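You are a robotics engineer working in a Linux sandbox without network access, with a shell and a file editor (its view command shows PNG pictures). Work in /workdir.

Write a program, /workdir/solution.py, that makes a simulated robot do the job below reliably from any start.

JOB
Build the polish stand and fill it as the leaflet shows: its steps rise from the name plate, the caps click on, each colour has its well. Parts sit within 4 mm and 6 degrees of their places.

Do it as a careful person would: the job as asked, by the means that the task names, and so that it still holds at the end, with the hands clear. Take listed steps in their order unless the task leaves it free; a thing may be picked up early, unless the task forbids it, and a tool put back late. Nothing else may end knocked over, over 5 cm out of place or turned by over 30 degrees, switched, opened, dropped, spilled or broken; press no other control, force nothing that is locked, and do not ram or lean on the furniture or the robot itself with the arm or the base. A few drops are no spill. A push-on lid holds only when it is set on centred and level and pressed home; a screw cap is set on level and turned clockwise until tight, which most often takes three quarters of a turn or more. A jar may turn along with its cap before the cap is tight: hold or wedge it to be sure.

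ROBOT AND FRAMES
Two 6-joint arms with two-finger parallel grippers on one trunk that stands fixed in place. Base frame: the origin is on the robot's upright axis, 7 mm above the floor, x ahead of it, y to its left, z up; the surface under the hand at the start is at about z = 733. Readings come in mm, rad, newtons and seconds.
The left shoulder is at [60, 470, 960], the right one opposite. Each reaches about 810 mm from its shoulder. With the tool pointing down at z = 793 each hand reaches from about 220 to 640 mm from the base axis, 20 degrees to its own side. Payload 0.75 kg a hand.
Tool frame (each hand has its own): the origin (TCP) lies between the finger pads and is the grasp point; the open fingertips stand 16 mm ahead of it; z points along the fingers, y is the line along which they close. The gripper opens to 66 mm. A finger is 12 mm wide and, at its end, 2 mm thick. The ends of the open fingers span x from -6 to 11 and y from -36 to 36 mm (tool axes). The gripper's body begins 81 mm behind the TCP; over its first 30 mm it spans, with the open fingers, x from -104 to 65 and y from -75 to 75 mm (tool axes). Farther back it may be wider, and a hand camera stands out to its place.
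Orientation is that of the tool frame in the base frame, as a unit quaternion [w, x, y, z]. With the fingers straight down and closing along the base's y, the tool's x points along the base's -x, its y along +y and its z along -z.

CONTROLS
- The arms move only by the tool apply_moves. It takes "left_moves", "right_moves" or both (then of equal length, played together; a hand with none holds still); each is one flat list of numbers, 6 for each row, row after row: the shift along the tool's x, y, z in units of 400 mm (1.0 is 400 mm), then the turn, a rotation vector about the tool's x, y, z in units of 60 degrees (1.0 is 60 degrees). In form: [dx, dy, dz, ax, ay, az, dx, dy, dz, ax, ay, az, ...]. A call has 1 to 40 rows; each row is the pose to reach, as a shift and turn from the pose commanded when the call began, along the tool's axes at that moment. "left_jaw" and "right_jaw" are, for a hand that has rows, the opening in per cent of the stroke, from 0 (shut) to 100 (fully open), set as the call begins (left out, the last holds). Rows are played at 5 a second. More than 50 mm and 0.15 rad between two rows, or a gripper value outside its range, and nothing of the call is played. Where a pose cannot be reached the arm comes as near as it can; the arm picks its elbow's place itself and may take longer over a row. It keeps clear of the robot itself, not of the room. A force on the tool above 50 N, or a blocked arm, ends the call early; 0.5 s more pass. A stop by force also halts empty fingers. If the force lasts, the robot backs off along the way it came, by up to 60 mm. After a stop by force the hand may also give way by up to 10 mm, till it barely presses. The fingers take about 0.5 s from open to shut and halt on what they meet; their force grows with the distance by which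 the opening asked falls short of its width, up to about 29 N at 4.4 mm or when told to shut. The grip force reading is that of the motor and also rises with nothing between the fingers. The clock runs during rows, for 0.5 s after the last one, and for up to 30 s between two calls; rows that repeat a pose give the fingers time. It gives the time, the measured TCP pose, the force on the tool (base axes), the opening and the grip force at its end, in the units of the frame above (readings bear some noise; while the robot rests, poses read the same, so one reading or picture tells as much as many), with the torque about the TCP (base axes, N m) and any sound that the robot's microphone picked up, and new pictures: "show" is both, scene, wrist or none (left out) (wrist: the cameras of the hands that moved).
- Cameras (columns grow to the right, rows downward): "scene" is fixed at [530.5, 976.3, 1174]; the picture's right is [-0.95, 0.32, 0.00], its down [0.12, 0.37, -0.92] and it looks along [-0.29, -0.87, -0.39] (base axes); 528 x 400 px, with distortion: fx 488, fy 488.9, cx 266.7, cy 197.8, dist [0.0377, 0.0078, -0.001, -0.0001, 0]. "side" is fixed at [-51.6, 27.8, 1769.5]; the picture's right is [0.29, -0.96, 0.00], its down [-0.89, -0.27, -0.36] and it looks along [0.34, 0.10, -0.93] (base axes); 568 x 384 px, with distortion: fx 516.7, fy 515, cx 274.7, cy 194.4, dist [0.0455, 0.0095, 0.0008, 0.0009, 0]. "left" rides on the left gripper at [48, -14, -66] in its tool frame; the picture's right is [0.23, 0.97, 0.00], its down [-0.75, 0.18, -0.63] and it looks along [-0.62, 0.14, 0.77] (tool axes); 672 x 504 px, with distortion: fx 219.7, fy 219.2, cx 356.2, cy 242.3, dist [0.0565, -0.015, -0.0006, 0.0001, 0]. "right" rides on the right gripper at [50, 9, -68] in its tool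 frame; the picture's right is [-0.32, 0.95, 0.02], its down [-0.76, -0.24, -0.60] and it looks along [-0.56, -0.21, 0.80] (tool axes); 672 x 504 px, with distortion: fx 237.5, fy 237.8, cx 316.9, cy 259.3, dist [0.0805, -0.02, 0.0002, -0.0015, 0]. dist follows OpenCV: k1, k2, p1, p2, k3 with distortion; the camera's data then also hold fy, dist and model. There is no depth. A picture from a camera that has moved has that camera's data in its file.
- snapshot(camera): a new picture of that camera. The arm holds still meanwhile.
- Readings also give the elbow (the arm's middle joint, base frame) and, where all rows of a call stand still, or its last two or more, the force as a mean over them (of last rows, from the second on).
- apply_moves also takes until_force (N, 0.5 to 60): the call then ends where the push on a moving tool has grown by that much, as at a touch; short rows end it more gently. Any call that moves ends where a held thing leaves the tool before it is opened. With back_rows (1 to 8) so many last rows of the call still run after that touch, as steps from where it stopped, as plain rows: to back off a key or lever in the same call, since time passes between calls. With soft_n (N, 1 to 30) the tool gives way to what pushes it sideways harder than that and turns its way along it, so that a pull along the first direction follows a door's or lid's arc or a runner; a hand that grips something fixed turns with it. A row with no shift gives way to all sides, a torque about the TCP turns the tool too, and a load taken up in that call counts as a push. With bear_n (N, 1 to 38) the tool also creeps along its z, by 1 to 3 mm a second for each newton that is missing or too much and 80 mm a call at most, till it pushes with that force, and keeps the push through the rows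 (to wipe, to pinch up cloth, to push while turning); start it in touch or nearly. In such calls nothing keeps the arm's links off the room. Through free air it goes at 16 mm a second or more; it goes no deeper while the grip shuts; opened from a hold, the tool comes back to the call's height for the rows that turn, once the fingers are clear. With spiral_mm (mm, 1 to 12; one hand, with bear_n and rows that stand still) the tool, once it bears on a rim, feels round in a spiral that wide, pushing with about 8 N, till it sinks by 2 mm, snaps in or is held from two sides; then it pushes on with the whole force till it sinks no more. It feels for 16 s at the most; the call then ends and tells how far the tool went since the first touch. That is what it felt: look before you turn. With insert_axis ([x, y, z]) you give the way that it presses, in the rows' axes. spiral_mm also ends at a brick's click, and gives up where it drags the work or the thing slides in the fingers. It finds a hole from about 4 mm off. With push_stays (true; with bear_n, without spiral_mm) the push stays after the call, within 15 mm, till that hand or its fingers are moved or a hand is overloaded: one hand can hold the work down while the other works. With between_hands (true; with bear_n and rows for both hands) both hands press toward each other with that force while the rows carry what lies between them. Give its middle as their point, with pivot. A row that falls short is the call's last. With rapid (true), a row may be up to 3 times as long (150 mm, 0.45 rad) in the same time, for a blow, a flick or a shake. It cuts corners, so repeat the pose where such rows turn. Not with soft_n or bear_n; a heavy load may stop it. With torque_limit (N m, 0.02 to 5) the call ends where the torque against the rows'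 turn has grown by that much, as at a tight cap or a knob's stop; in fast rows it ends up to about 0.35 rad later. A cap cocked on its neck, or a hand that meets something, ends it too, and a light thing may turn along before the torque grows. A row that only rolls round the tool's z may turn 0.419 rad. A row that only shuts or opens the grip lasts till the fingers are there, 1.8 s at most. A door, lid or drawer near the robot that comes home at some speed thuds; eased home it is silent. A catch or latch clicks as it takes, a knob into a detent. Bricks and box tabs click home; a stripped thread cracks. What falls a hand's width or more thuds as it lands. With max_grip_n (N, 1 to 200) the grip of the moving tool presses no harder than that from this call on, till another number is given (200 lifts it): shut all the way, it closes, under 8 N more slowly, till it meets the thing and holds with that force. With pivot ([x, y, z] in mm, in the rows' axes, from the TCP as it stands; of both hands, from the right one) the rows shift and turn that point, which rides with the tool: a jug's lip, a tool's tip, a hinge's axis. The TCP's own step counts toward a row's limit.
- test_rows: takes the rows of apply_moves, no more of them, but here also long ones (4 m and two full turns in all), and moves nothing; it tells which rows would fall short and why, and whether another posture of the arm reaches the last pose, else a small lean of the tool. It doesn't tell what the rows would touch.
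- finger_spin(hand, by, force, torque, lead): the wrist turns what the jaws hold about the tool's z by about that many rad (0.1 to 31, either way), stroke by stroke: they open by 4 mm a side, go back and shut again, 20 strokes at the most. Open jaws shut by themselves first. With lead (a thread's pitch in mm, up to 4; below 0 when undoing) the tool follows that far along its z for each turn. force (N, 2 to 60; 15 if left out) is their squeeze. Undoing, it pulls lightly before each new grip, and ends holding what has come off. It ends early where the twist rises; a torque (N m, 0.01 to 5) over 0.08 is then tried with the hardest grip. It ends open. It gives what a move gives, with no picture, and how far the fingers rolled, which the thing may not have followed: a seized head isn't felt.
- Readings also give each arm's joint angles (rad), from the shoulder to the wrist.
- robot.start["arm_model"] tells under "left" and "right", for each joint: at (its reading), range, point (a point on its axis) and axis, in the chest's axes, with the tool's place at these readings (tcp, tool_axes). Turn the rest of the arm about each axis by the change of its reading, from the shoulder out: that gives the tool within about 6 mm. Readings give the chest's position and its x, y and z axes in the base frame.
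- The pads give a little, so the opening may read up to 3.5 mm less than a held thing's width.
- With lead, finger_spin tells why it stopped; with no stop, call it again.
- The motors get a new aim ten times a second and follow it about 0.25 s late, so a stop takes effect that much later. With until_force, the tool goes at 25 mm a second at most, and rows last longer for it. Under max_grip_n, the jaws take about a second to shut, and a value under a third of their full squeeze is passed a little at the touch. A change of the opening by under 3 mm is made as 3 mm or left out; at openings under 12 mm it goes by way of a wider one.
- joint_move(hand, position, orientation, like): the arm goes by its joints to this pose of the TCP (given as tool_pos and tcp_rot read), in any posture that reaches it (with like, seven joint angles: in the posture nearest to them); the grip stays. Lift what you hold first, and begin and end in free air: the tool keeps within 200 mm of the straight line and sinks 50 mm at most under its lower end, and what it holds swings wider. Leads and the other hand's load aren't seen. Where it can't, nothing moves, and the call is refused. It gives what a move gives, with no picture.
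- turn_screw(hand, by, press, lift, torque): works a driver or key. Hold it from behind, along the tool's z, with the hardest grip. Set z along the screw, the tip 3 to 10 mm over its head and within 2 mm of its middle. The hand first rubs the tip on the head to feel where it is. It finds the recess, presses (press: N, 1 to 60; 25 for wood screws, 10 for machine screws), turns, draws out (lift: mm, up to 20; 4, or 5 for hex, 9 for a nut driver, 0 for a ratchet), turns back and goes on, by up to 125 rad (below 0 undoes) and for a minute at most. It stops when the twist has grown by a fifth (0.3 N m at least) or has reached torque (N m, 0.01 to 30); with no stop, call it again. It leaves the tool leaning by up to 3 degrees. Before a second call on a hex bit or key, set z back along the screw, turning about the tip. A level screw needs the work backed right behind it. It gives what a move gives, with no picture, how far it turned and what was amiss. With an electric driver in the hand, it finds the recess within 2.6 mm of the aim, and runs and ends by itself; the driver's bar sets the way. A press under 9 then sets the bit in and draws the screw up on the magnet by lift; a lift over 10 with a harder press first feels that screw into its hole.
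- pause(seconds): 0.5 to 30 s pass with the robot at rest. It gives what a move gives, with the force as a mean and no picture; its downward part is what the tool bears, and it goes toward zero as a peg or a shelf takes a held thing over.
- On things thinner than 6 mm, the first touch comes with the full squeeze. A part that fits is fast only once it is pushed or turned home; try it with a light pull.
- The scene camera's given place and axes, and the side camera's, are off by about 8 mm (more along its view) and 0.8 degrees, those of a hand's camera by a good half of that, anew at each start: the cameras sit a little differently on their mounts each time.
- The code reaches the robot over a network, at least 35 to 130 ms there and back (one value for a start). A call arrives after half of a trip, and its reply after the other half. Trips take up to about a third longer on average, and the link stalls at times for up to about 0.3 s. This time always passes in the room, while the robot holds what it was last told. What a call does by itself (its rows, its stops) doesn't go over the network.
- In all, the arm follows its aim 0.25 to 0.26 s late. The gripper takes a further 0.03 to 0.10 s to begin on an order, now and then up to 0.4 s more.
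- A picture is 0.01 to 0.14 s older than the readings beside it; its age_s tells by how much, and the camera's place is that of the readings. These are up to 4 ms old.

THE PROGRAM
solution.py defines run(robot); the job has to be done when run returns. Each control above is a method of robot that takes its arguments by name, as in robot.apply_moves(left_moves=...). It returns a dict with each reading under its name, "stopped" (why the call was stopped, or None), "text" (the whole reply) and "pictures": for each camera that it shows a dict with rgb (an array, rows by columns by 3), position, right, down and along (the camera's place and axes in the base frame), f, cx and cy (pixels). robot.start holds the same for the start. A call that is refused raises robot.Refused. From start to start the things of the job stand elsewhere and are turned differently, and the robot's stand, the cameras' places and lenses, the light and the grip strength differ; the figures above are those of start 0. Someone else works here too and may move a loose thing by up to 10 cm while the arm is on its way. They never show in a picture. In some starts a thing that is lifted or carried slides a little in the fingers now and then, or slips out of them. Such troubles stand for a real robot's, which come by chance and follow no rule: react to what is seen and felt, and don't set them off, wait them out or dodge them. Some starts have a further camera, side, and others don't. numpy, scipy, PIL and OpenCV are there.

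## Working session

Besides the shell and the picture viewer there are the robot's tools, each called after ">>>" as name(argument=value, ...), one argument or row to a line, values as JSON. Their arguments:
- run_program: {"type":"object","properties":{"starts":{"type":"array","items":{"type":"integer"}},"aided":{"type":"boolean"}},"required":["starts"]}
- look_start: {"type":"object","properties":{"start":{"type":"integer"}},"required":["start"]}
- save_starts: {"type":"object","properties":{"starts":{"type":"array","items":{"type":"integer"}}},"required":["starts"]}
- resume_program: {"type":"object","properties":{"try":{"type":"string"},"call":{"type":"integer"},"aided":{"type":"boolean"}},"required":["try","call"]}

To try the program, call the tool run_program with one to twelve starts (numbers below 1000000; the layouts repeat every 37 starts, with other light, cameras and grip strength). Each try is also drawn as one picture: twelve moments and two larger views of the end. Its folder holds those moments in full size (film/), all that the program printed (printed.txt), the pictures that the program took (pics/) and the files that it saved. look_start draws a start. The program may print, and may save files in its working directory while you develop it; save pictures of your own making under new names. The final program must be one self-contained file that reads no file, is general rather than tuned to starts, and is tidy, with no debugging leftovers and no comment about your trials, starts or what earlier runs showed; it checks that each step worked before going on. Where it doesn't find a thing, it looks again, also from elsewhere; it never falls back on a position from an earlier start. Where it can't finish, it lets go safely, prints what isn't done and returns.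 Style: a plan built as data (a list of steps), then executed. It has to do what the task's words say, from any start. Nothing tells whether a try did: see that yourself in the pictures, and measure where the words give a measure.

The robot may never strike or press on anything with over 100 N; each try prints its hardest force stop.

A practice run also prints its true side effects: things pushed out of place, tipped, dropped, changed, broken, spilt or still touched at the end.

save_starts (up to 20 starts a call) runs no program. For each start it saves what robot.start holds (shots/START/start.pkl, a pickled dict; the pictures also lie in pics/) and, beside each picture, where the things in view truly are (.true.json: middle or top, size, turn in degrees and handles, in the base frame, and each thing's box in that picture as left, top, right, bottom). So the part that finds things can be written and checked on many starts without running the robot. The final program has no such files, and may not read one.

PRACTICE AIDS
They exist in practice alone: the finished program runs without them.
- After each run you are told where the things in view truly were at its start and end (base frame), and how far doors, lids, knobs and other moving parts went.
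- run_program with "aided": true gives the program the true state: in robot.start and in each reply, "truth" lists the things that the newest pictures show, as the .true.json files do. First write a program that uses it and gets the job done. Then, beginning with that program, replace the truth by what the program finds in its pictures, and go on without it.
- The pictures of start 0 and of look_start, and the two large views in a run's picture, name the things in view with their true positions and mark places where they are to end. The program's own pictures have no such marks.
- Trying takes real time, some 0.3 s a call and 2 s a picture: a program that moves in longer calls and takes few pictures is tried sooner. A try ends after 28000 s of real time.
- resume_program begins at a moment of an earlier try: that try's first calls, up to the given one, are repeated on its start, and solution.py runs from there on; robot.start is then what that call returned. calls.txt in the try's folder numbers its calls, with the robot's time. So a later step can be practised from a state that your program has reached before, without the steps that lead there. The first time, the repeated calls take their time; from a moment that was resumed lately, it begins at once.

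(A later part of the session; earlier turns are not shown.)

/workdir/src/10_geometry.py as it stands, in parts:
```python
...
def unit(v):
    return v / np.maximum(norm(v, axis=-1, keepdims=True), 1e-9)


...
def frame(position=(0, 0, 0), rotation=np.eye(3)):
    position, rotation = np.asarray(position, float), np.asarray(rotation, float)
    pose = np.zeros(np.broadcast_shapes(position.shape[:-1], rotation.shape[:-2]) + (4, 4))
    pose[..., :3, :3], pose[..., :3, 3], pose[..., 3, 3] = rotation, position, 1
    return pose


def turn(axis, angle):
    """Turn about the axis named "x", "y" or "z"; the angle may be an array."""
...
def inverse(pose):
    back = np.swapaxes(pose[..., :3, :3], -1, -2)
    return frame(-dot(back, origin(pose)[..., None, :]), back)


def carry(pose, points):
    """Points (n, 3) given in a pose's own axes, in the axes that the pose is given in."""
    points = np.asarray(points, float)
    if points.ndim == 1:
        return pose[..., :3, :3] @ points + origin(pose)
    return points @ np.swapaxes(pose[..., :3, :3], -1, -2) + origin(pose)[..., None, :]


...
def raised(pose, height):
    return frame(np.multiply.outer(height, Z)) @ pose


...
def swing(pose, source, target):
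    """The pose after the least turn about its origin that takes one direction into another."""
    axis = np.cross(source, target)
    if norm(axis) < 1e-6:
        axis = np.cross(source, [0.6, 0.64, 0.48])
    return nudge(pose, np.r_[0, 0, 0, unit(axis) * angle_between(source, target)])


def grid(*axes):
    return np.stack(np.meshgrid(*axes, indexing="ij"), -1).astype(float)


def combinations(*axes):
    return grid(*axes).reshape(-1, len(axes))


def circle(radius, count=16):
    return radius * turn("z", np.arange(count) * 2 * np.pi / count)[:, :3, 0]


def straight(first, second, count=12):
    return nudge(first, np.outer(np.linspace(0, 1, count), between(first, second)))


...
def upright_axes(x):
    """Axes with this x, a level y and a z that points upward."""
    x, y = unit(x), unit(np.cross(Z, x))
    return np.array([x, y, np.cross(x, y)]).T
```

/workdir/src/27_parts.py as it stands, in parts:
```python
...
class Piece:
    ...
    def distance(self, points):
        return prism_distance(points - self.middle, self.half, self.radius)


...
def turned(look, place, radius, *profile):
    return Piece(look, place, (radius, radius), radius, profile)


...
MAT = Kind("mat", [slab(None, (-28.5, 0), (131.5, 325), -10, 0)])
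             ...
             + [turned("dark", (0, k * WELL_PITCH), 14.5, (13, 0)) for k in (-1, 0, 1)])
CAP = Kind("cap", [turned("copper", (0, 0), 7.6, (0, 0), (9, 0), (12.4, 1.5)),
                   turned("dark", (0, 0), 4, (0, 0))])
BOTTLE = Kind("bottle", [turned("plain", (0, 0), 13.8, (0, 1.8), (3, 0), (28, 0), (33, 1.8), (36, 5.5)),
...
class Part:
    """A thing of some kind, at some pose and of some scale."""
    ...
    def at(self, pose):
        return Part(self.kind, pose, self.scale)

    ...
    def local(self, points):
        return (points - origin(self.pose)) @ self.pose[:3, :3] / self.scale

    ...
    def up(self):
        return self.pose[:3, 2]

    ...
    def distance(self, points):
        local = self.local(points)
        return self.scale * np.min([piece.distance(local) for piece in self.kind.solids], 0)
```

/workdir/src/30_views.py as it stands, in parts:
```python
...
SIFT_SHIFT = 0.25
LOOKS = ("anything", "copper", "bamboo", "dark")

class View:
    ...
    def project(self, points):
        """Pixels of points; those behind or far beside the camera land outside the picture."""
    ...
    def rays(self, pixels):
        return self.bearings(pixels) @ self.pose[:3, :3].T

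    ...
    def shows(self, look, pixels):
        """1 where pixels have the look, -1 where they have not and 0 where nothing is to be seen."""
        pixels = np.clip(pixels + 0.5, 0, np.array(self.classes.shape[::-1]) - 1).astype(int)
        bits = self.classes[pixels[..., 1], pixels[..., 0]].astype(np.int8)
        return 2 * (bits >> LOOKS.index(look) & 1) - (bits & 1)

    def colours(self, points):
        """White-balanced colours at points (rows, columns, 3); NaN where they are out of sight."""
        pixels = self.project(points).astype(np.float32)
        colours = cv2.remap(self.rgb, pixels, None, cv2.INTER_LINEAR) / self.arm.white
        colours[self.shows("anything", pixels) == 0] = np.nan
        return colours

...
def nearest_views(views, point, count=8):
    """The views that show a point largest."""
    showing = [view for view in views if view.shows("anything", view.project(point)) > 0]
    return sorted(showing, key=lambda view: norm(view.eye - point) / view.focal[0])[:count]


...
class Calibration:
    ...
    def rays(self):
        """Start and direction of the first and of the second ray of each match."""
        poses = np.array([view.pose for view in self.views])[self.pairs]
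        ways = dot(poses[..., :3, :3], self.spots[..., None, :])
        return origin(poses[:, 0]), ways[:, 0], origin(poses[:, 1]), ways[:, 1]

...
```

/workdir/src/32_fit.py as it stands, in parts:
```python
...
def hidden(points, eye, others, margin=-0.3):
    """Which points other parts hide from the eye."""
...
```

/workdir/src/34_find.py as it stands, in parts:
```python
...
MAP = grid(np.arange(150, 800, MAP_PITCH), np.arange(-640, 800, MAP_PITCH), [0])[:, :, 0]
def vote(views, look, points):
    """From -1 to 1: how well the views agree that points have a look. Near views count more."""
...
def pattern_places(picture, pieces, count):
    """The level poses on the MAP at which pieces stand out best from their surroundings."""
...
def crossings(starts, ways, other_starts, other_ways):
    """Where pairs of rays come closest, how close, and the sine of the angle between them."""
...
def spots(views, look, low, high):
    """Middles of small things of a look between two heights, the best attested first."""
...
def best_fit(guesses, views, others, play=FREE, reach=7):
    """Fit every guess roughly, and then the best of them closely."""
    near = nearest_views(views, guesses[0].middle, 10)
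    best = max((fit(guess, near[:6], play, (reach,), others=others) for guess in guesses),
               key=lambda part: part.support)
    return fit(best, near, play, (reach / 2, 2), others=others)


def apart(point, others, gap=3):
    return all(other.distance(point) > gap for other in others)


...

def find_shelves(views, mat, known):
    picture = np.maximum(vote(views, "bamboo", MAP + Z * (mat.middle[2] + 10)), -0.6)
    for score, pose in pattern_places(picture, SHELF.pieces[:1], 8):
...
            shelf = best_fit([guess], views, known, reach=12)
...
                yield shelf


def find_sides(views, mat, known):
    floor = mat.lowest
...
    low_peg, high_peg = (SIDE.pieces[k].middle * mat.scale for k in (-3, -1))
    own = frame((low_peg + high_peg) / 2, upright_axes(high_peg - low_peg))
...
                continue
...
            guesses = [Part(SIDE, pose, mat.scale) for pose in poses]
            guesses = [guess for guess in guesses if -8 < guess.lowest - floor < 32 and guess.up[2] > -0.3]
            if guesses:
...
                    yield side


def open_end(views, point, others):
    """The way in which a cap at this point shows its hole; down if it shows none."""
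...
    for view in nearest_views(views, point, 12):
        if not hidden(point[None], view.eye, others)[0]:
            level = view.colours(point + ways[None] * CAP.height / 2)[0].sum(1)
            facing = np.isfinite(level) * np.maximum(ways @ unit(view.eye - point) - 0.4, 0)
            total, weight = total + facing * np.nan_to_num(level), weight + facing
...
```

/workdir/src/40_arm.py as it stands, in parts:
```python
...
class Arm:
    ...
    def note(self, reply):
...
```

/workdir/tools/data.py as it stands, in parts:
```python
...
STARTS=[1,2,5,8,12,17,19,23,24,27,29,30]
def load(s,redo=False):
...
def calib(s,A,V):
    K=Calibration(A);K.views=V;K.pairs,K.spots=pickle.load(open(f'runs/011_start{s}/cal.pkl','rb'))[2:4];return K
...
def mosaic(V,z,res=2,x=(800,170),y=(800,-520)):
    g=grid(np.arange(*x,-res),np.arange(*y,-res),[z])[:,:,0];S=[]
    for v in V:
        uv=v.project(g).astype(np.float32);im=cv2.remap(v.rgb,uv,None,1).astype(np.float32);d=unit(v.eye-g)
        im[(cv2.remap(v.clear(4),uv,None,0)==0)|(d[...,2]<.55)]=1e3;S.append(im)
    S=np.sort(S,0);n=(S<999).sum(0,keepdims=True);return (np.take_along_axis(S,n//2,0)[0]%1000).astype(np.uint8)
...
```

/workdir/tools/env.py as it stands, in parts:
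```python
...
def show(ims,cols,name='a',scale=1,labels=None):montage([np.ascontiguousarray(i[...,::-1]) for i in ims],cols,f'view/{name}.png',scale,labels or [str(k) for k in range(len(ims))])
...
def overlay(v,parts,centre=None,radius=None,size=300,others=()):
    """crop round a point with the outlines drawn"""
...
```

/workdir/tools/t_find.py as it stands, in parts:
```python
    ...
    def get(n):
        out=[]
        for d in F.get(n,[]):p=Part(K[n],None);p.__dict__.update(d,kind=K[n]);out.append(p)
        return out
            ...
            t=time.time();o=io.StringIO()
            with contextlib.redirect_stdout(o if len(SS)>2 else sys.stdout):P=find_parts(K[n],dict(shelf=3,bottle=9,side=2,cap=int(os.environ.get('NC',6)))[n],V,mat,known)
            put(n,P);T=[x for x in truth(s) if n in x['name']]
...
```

```bash
cd /workdir && python - <<'E'
p='src/34_find.py';s=open(p).read()
a=s.index('def find_shelves(');
s=s[:a]+'''def find_shelves(views, mat, known):
    picture = np.maximum(vote(views, "bamboo", MAP + Z * (mat.middle[2] + 10)), -0.6)
    for score, pose in pattern_places(picture, SHELF.pieces[:1], 8):
        guess = Part(SHELF, raised(pose, mat.middle[2] - 2), mat.scale)
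        if score > 0.4 and apart(guess.middle, known):
            shelf = best_fit([guess], views, known, reach=12)
            if shelf.support > 0.5:
                yield shelf


def find_sides(views, mat, known):
    floor = mat.lowest
    pegs = [peg for peg in spots(views, "copper", floor, floor + 135) if apart(peg, known)][:40]
    low_peg, high_peg = (SIDE.pieces[k].middle * mat.scale for k in (-3, -1))
    own = frame((low_peg + high_peg) / 2, upright_axes(high_peg - low_peg))
    for high in sorted(pegs, key=lambda peg: -peg[2]):
        for low in pegs:
            middle = (low + high) / 2
            if (abs(norm(high - low) - norm(high_peg - low_peg)) > 7 or vote(views, "copper", middle) < -0.5
                    or not (apart(high, known) and apart(low, known))):
                continue
            poses = frame(middle, upright_axes(high - low)) @ turn("x", np.arange(4) * np.pi / 2) @ inverse(own)
            guesses = [Part(SIDE, pose, mat.scale) for pose in poses]
            guesses = [guess for guess in guesses if -8 < guess.lowest - floor < 32 and guess.up[2] > -0.3]
            if guesses:
                side = best_fit(guesses, views, known)
                if side.support > 0.45 and side.backing[-3:].min() > 0.3:
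                    yield side


def open_end(views, point, others):
    """The way in which a cap at this point shows its hole; down if it shows none."""
    ways = np.r_[[Z], circle(1, 12)]
    total, weight = np.full(len(ways), 40.0), 0.1
    for view in nearest_views(views, point, 12):
        if not hidden(point[None], view.eye, others)[0]:
            level = view.colours(point + ways[None] * CAP.height / 2)[0].sum(1)
            facing = np.isfinite(level) * np.maximum(ways @ unit(view.eye - point) - 0.4, 0)
            total, weight = total + facing * np.nan_to_num(level), weight + facing
    level = total / weight
    open_end.level = level  #dev
    return ways[level.argmin()] if level.min() < 0.6 * np.median(level) else -Z


def find_caps(views, mat, known):
    def standing_out(point):
        return (vote(views, "copper", point + circle(4, 8)).mean()
                - np.quantile(vote(views, "copper", point + circle(15)), 0.85))

    points = [point for point in spots(views, "copper", mat.lowest, mat.lowest + 38) if apart(point, known)]
    for point in sorted(points, key=standing_out, reverse=True)[:12]:
        pose = swing(frame(point), -Z, open_end(views, point, known)) @ frame(-Z * CAP.height / 2)
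        cap = best_fit([Part(CAP, pose, mat.scale)], views, known, (4, 4, 4, 0.02, 0.02, 0.3), 5)
        cap.note = (standing_out(point), open_end.level)  #dev
        if cap.support > 0.0 and standing_out(point) > 0.0:
            yield cap


def find_bottles(views, mat, known):
    floor = mat.lowest
    leans = np.radians(np.r_[[(0, 0)], combinations(np.arange(0, 360, 20), [55, 72, 90])])
    turns = turn("z", leans[:, 0]) @ turn("y", leans[:, 1]) @ frame(-BOTTLE.pieces[1].middle * mat.scale)
    axis = np.outer([15, 25, 41, 47, 56, 62], Z)
    for point in spots(views, "dark", floor + 5, floor + 90):
        guesses = [Part(BOTTLE, pose, mat.scale) for pose in frame(point) @ turns] if apart(point, known) else []
        guesses = [guess for guess in guesses if -9 < guess.lowest - floor < (32 if guess.up[2] > 0.9 else 22)]
        if not guesses:
            continue
        dark = vote(views, "dark", np.array([guess.point(axis) for guess in guesses])) @ [-1, -1, 1, 1, 1, 1] / 6
        guesses = [guesses[k] for k in np.argsort(-dark)[:8] if dark[k] > max(dark.max() - 0.3, 0.1)]
        if guesses:
            bottle = best_fit(guesses, views, known)
            if bottle.support > 0.5 and bottle.backing[1] > 0.5:
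                yield bottle


FINDERS = {SHELF: find_shelves, BOTTLE: find_bottles, SIDE: find_sides, CAP: find_caps}


def find_parts(kind, count, views, mat, known):
    """Up to so many parts of a kind that are not known yet."""
    known, found = list(known), []
    for part in FINDERS[kind](views, mat, known) if count > 0 else ():
        if apart(part.middle, known):
            known.append(part)
            found.append(part)
            if len(found) == count:
                break
    return found
'''
open(p,'w').write(s)
p='src/36_chart.py';s=open(p).read()
c='''def circle(radius, count=16):
    return radius * turn("z", np.arange(count) * 2 * np.pi / count)[:, :3, 0]


'''
s=s.replace(c,'');open(p,'w').write(s)
p='src/10_geometry.py';s=open(p).read();s=s.replace('def straight(',c+'def straight(');open(p,'w').write(s)
p='tools/t_find.py';s=open(p).read();s=s.replace("P=fn(V,mat,known)","P=find_parts(K[n],dict(shelf=3,bottle=9,side=2,cap=int(os.environ.get('NC',6)))[n],V,mat,known)");open(p,'w').write(s)
E
NC=8 ./py tools/t_find.py shelf,side,cap && ./py - <<'E'
from data import *
ims=[];L=[]
for s in STARTS:
    A,V,C=load(s);F=found(s);base=F['base'][0]
    for k in range(8):
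        if k<len(F['cap']):
            c=F['cap'][k];vs=nearest_views(V,c.middle);ims.append(np.hstack([overlay(v,[],c.middle,16,110) for v in vs[:2]]));L.append('%d %.1f %.2f u%.0f z%.0f %.2f'%(s,c.note[0],c.support,c.up[2],base.local(c.middle)[2]-6.2,c.note[1].min()/np.median(c.note[1])))
        else:ims.append(np.zeros((110,220,3),np.uint8));L.append('')
show(ims,8,labels=L)
E
```

```text
1 shelf 3 of 3 1.1s sup [0.87 0.84 0.8 ] err [3.2 3.  2.7]
1 side 2 of 2 0.6s sup [0.7  0.66] err [3.7 3.6]
1 cap 6 of 2 1.0s sup [0.73 0.75 0.72 0.67 0.65 0.78] err [3.8 3.5]
2 shelf 3 of 3 1.0s sup [0.88 0.85 0.8 ] err [4.9 3.9 3.6]
2 side 2 of 2 0.6s sup [0.7  0.68] err [4.8 4.8]
2 cap 7 of 2 0.9s sup [0.89 0.82 0.84 0.76 0.68 0.52 0.24] err [4.9 6. ]
5 shelf 3 of 3 1.0s sup [0.79 0.82 0.77] err [2.5 1.2 1.6]
5 side 2 of 2 0.8s sup [0.58 0.63] err [2.1 2.1]
5 cap 8 of 2 0.9s sup [0.76 0.7  0.65 0.63 0.63 0.48 0.03 0.06] err [1.8 2.1]
8 shelf 3 of 3 1.0s sup [0.84 0.81 0.83] err [2.7 3.1 4.2]
8 side 2 of 2 0.8s sup [0.66 0.7 ] err [2.6 3. ]
8 cap 8 of 2 1.2s sup [0.8  0.64 0.81 0.43 0.72 0.3  0.53 0.12] err [3.3 3. ]
12 shelf 3 of 3 1.0s sup [0.87 0.78 0.88] err [4.5 6.3 7.4]
12 side 2 of 2 0.7s sup [0.65 0.63] err [6.3 6.3]
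12 cap 8 of 2 1.1s sup [0.64 0.53 0.7  0.69 0.67 0.76 0.21 0.24] err [5.1 6.5]
17 shelf 3 of 3 1.0s sup [0.89 0.86 0.84] err [6.  3.7 2.4]
17 side 2 of 2 1.5s sup [0.68 0.68] err [6.7 5.3]
17 cap 8 of 2 1.2s sup [0.74 0.76 0.75 0.73 0.69 0.77 0.15 0.08] err [7.5 6.5]
19 shelf 3 of 3 1.0s sup [0.88 0.83 0.85] err [3.4 4.2 5.3]
19 side 2 of 2 0.7s sup [0.7 0.7] err [5.2 5.2]
19 cap 8 of 2 0.9s sup [0.84 0.81 0.65 0.75 0.72 0.75 0.27 0.18] err [4.2 5.6]
23 shelf 3 of 3 1.0s sup [0.77 0.83 0.79] err [6.4 3.5 4. ]
23 side 2 of 2 0.8s sup [0.64 0.67] err [5.7 5.7]
23 cap 8 of 2 1.2s sup [0.77 0.82 0.75 0.66 0.67 0.74 0.23 0.1 ] err [7.2 7. ]
24 shelf 3 of 3 1.0s sup [0.87 0.82 0.81] err [5.9 4.8 3. ]
24 side 2 of 2 0.7s sup [0.61 0.65] err [5.6 5. ]
24 cap 8 of 2 1.0s sup [0.76 0.7  0.47 0.54 0.59 0.39 0.1  0.3 ] err [4.9 6.4]
27 shelf 3 of 3 1.0s sup [0.88 0.81 0.83] err [3.1 4.4 5.4]
27 side 2 of 2 0.6s sup [0.68 0.73] err [4.3 4.6]
27 cap 8 of 2 0.7s sup [0.72 0.82 0.75 0.65 0.78 0.73 0.17 0.22] err [3.8 5.4]
29 shelf 3 of 3 0.9s sup [0.86 0.89 0.86] err [5.8 3.6 2.6]
29 side 2 of 2 0.7s sup [0.71 0.76] err [4.9 4.7]
29 cap 8 of 2 0.9s sup [0.84 0.74 0.82 0.59 0.73 0.43 0.65 0.4 ] err [6.  6.6]
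30 shelf 3 of 3 1.0s sup [0.82 0.77 0.77] err [6.5 3.4 4.3]
30 side 2 of 2 0.7s sup [0.67 0.68] err [5.6 4.8]
30 cap 8 of 2 0.9s sup [0.82 0.75 0.69 0.71 0.61 0.66 0.19 0.23] err [6.6 4.2]
```

View /workdir/view/a.png

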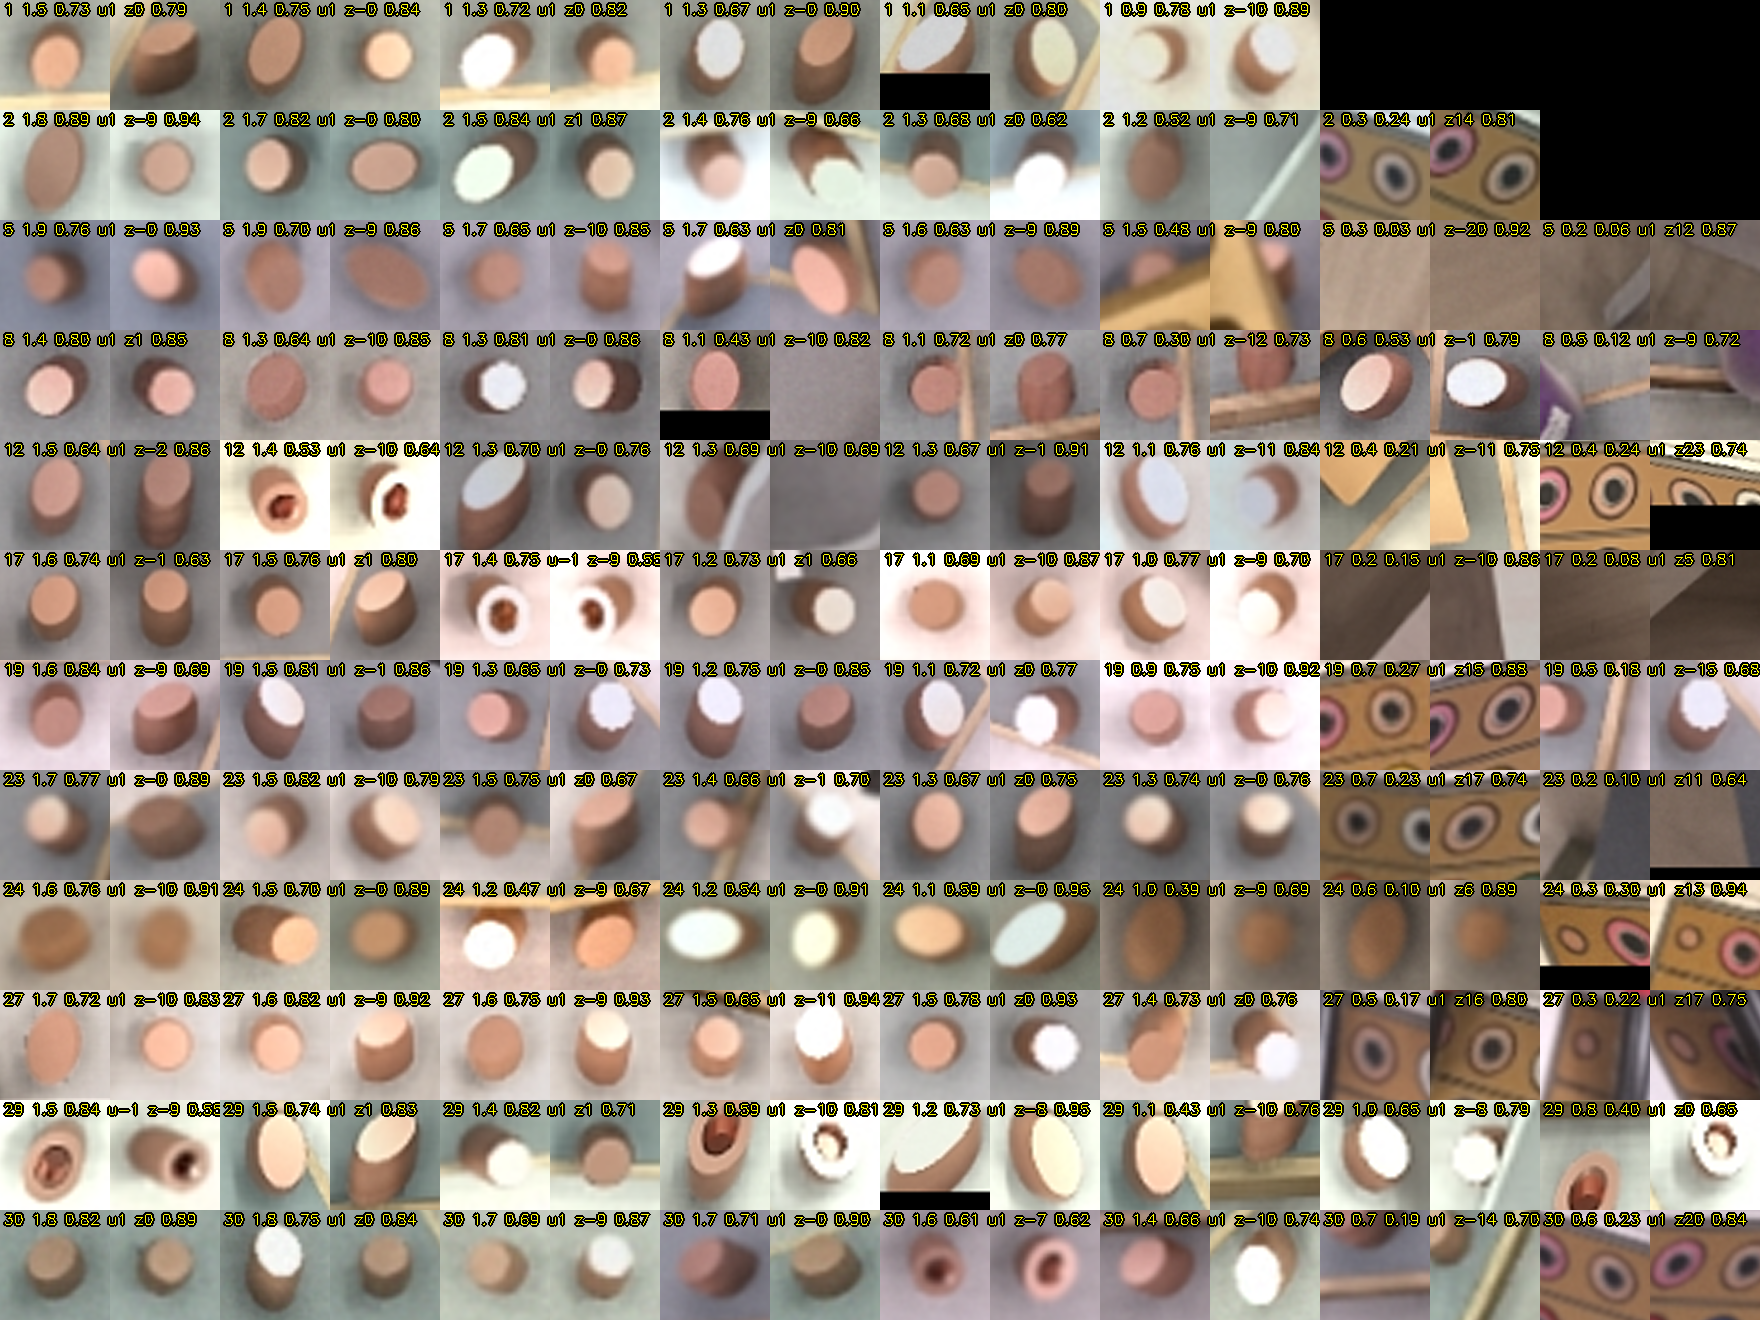

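```bash
cd /workdir && python - <<'E'
p='src/34_find.py';s=open(p).read()
a=s.index('def open_end(');b=s.index('def find_bottles(')
s=s[:a]+'''def hollowness(cap, views, others):
    """Above zero if the end that should be open shows a hole, below if it is plain, zero if unseen."""
    total, weight = 0, 0.02
    points = cap.point(np.r_[[0 * Z], circle(1.5, 6), circle(2.8, 8), circle(5, 8)])
    for view in nearest_views(views, cap.middle, 12):
        level = np.log(view.colours(points[None])[0].sum(1) + 20)
        if np.isfinite(level).all() and not hidden(points, view.eye, others).any():
            facing = max(unit(cap.middle - view.eye) @ cap.up - 0.5, 0) * (200 / norm(view.eye - cap.middle)) ** 2
            total, weight = total + facing * (min(np.ptp(level), 0.8) - 0.35), weight + facing
    return total / weight


def with_hole_found(cap, views, others):
    other_way = cap.at(cap.pose @ frame(Z * CAP.height * cap.scale) @ turn("x", np.pi))
    cap.note = [hollowness(part, views, others) for part in (cap, other_way)]  #dev
    if hollowness(other_way, views, others) > hollowness(cap, views, others):
        cap.pose = other_way.pose
    return cap


def find_caps(views, mat, known):
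    def standing_out(point):
        return (vote(views, "copper", point + circle(4, 8)).mean()
                - np.quantile(vote(views, "copper", point + circle(15)), 0.85))

    lying = turn("z", np.arange(4) * np.pi / 4) @ turn("y", np.pi / 2)
    points = [point for point in spots(views, "copper", mat.lowest, mat.lowest + 38) if apart(point, known, 4)]
    caps = []
    for point in sorted(points, key=standing_out, reverse=True)[:12]:
        for turns, doubt in (([np.eye(4)], 0), (lying, 0.1)):
            guesses = [Part(CAP, pose, mat.scale) for pose in frame(point) @ turns @ frame(-Z * CAP.height / 2)]
            cap = best_fit(guesses, views, known, (4, 4, 4, 0.02, 0.02, 0.3), 5)
            cap.support -= doubt
            if cap.support > 0.3 and standing_out(cap.middle) > 0.4:
                caps.append(cap)
    for cap in sorted(caps, key=lambda cap: -cap.support):
        if apart(cap.middle, [part for part in known if part.kind is CAP], 7):
            yield with_hole_found(cap, views, known)


'''+s[b:]
open(p,'w').write(s)
p='src/27_parts.py';s=open(p).read()
s=s.replace('''turned("copper", (0, 0), 7.6, (0, 0), (9, 0), (12.4, 1.5)),
                   turned("dark", (0, 0), 4, (0, 0))])''','''turned("plain", (0, 0), 7.5, (0, 0), (12.4, 0))])''');open(p,'w').write(s)
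E
cat > tools/t_caps.py <<'E'
from data import *
ims=[];L=[]
for s in STARTS:
    A,V,C=load(s);F=found(s);base=F['base'][0]
    for k in range(7):
        if k<len(F['cap']):
            c=F['cap'][k];vs=nearest_views(V,c.middle);ims.append(np.hstack([overlay(v,[c],c.middle,14,130) for v in vs[:2]]));L.append('%d %.2f u%.0f z%.1f %.2f'%(s,c.support,c.up[2],base.local(c.middle)[2]-6.2,c.note[1]))
        else:ims.append(np.zeros((130,260,3),np.uint8));L.append('')
show(ims,7,labels=L)
E
NC=7 ./py tools/t_find.py cap && ./py tools/t_caps.py
```

```text
1 cap 6 of 2 2.0s sup [0.82 0.78 0.77 0.73 0.72 0.7 ] err [4.4 3.8]
2 cap 6 of 2 1.8s sup [0.88 0.79 0.78 0.74 0.69 0.55] err [4.2 5. ]
5 cap 6 of 2 2.0s sup [0.7  0.68 0.66 0.63 0.56 0.52] err [2.6 2.8]
8 cap 6 of 2 2.3s sup [0.82 0.79 0.74 0.68 0.65 0.44] err [3.5 3.1]
12 cap 6 of 2 2.2s sup [0.76 0.72 0.68 0.65 0.65 0.64] err [4.3 5.7]
17 cap 6 of 2 2.2s sup [0.78 0.74 0.73 0.72 0.7  0.68] err [7.8 6.6]
19 cap 6 of 2 2.2s sup [0.86 0.81 0.79 0.75 0.74 0.7 ] err [4.4 5.6]
23 cap 6 of 2 2.5s sup [0.78 0.76 0.71 0.68 0.67 0.59] err [7. 7.]
24 cap 6 of 2 2.2s sup [0.73 0.67 0.67 0.66 0.57 0.36] err [5.1 6.4]
27 cap 7 of 2 2.1s sup [0.81 0.8  0.78 0.78 0.77 0.68 0.36] err [3.4 5. ]
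29 cap 7 of 2 2.3s sup [0.85 0.84 0.76 0.76 0.73 0.63 0.45] err [5.9 7. ]
30 cap 6 of 2 2.0s sup [0.76 0.74 0.71 0.7  0.7  0.65] err [6.2 4.2]
```

View /workdir/view/a.png

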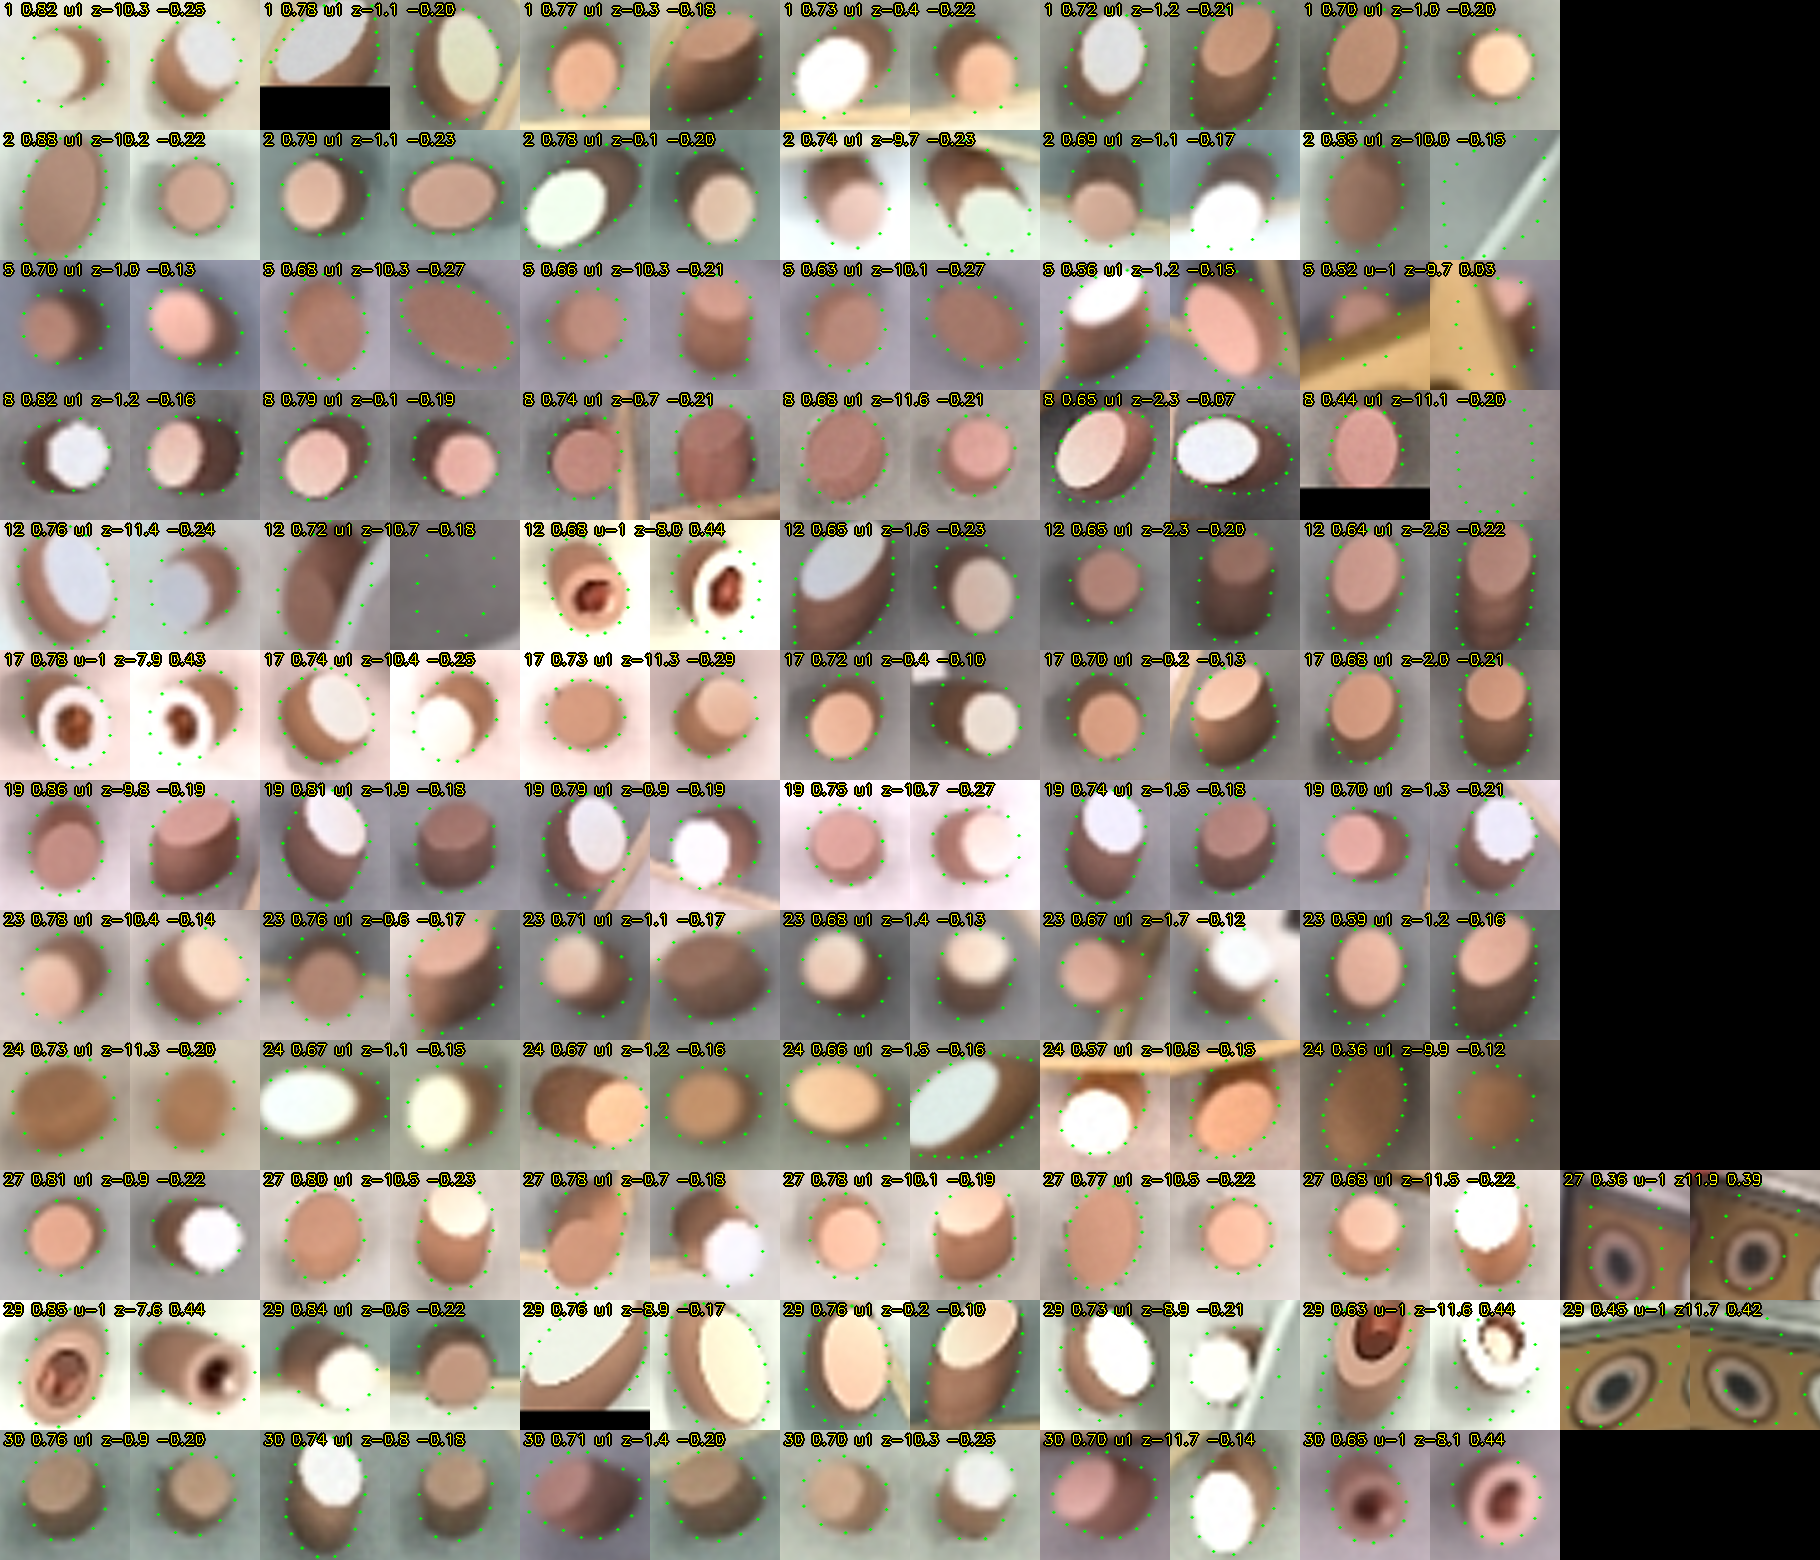

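```bash
cd /workdir && sed -i 's/turned("plain", (0, 0), 7.5, (0, 0), (12.4, 0))/turned("plain", (0, 0), 7.6, (0, 0), (9, 0), (12.4, 1.6))/' src/27_parts.py && sed -i 's/0.8) - 0.35)/0.8) - 0.5)/; s/if cap.support > 0.3 and standing_out(cap.middle) > 0.4:/if cap.support > 0.3 and standing_out(cap.middle) > 0.4 and apart(cap.middle, known, 4.5):/' src/34_find.py && NC=7 ./py tools/t_find.py cap | cut -c1-70
./py - <<'E'
from data import *
ims=[]
for s in [1,2,8,12,17,24]:
    A,V,C=load(s);F=found(s);base=F['base'][0];floor=Part(MAT,base.pose,base.scale).lowest
    P,miss,sine=crossings(*calib(s,A,V).rays());P=P[(miss<1)&(sine>.15)&(P[:,2]>floor+15)]
    for o in sum(F.values(),[]):P=P[o.distance(P)>8]
    im=mosaic(V,floor,3,(1000,100),(1000,-700))
    for p in P:cv2.circle(im,(int((1000-p[1])/3),int((1000-p[0])/3)),1,(255,0,0) if p[2]>floor+60 else (0,255,0),-1)
    ims.append(im)
for s in [2,12,24]:
    A,V,C=load(s);ims.append(cv2.resize(V[2 if s!=12 else 15].rgb[::-1,::-1],ims[0].shape[1::-1]))
show(ims,3)
E
```

```text
1 cap 6 of 2 2.1s sup [0.83 0.82 0.8  0.8  0.75 0.74] err [3.8 3.5]
2 cap 6 of 2 1.9s sup [0.89 0.83 0.83 0.79 0.73 0.57] err [4.9 6.2]
5 cap 6 of 2 1.9s sup [0.76 0.7  0.68 0.65 0.64 0.52] err [1.8 2.1]
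8 cap 6 of 2 2.2s sup [0.85 0.83 0.76 0.74 0.72 0.48] err [3.4 3. ]
12 cap 6 of 2 2.0s sup [0.83 0.76 0.72 0.68 0.68 0.57] err [5.1 6.5]
17 cap 6 of 2 2.2s sup [0.81 0.78 0.76 0.76 0.76 0.74] err [8.  6.5]
19 cap 7 of 2 2.2s sup [0.9  0.85 0.83 0.82 0.77 0.77 0.4 ] err [4.2 5
23 cap 6 of 2 2.3s sup [0.82 0.79 0.78 0.75 0.69 0.69] err [7.2 7. ]
24 cap 6 of 2 2.1s sup [0.79 0.73 0.73 0.7  0.64 0.4 ] err [4.9 6.4]
27 cap 7 of 2 2.0s sup [0.84 0.83 0.83 0.79 0.79 0.7  0.37] err [3.9 5
29 cap 7 of 2 2.2s sup [0.87 0.87 0.77 0.76 0.73 0.62 0.47] err [5.5 6
30 cap 6 of 2 1.9s sup [0.81 0.79 0.76 0.72 0.72 0.66] err [6.7 4.2]
```

View /workdir/view/a.png

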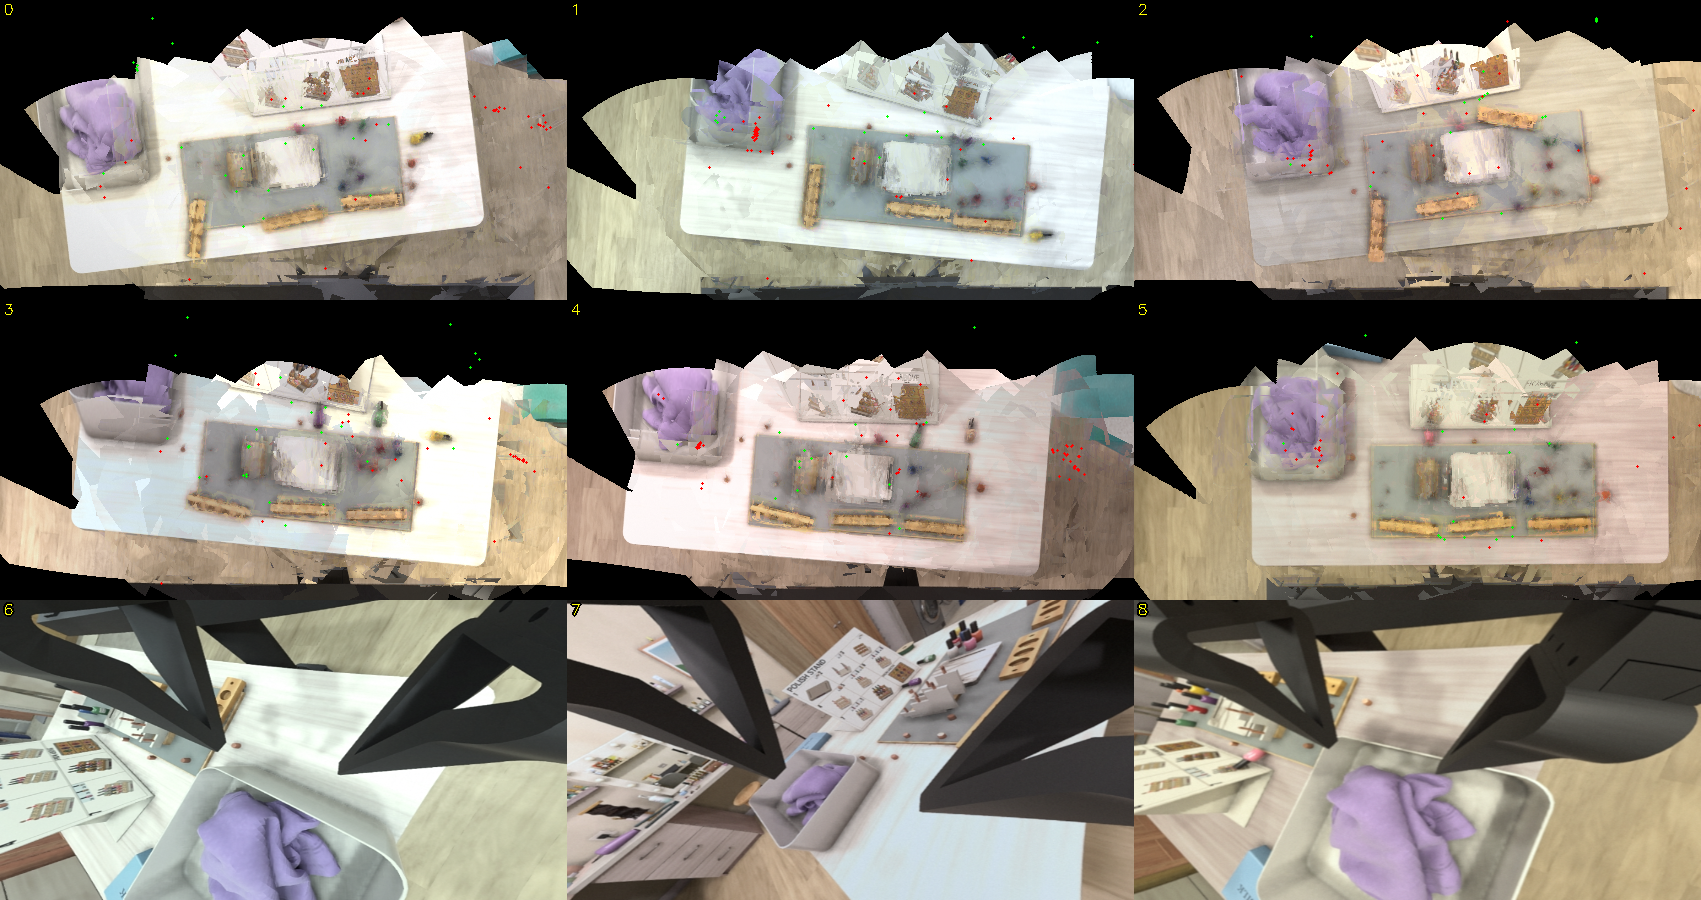

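```bash
cd /workdir && ./py - <<'E'
from data import *
ims=[];L=[]
for s in [2,17,24]:
    A,V,C=load(s);F=found(s);base=F['base'][0]
    G=[]
    for v in V[:18]:
        g=cv2.GaussianBlur(np.log(v.rgb.astype(np.float32).sum(2)+30),(0,0),1);G.append(np.minimum(cv2.GaussianBlur(np.hypot(cv2.Sobel(g,5,1,0),cv2.Sobel(g,5,0,1)),(0,0),1)/.15,1))
    for h in (0,80,90,100,110):
        g=grid(np.arange(400,-80,-1.5),np.arange(800,300,-1.5),[h-10])[:,:,0];P=carry(base.pose,g);t=0;w=.5
        for v,e in zip(V,G):
            uv=v.project(P).astype(np.float32);k=v.shows('anything',uv);t=t+cv2.remap(e,uv,None,1)*k;w=w+k
        ims.append(np.repeat((255*t/w).astype(np.uint8)[...,None],3,2));L.append(f'{s} {h}')
show(ims,5,labels=L)
E
```

```text
(no output)
```

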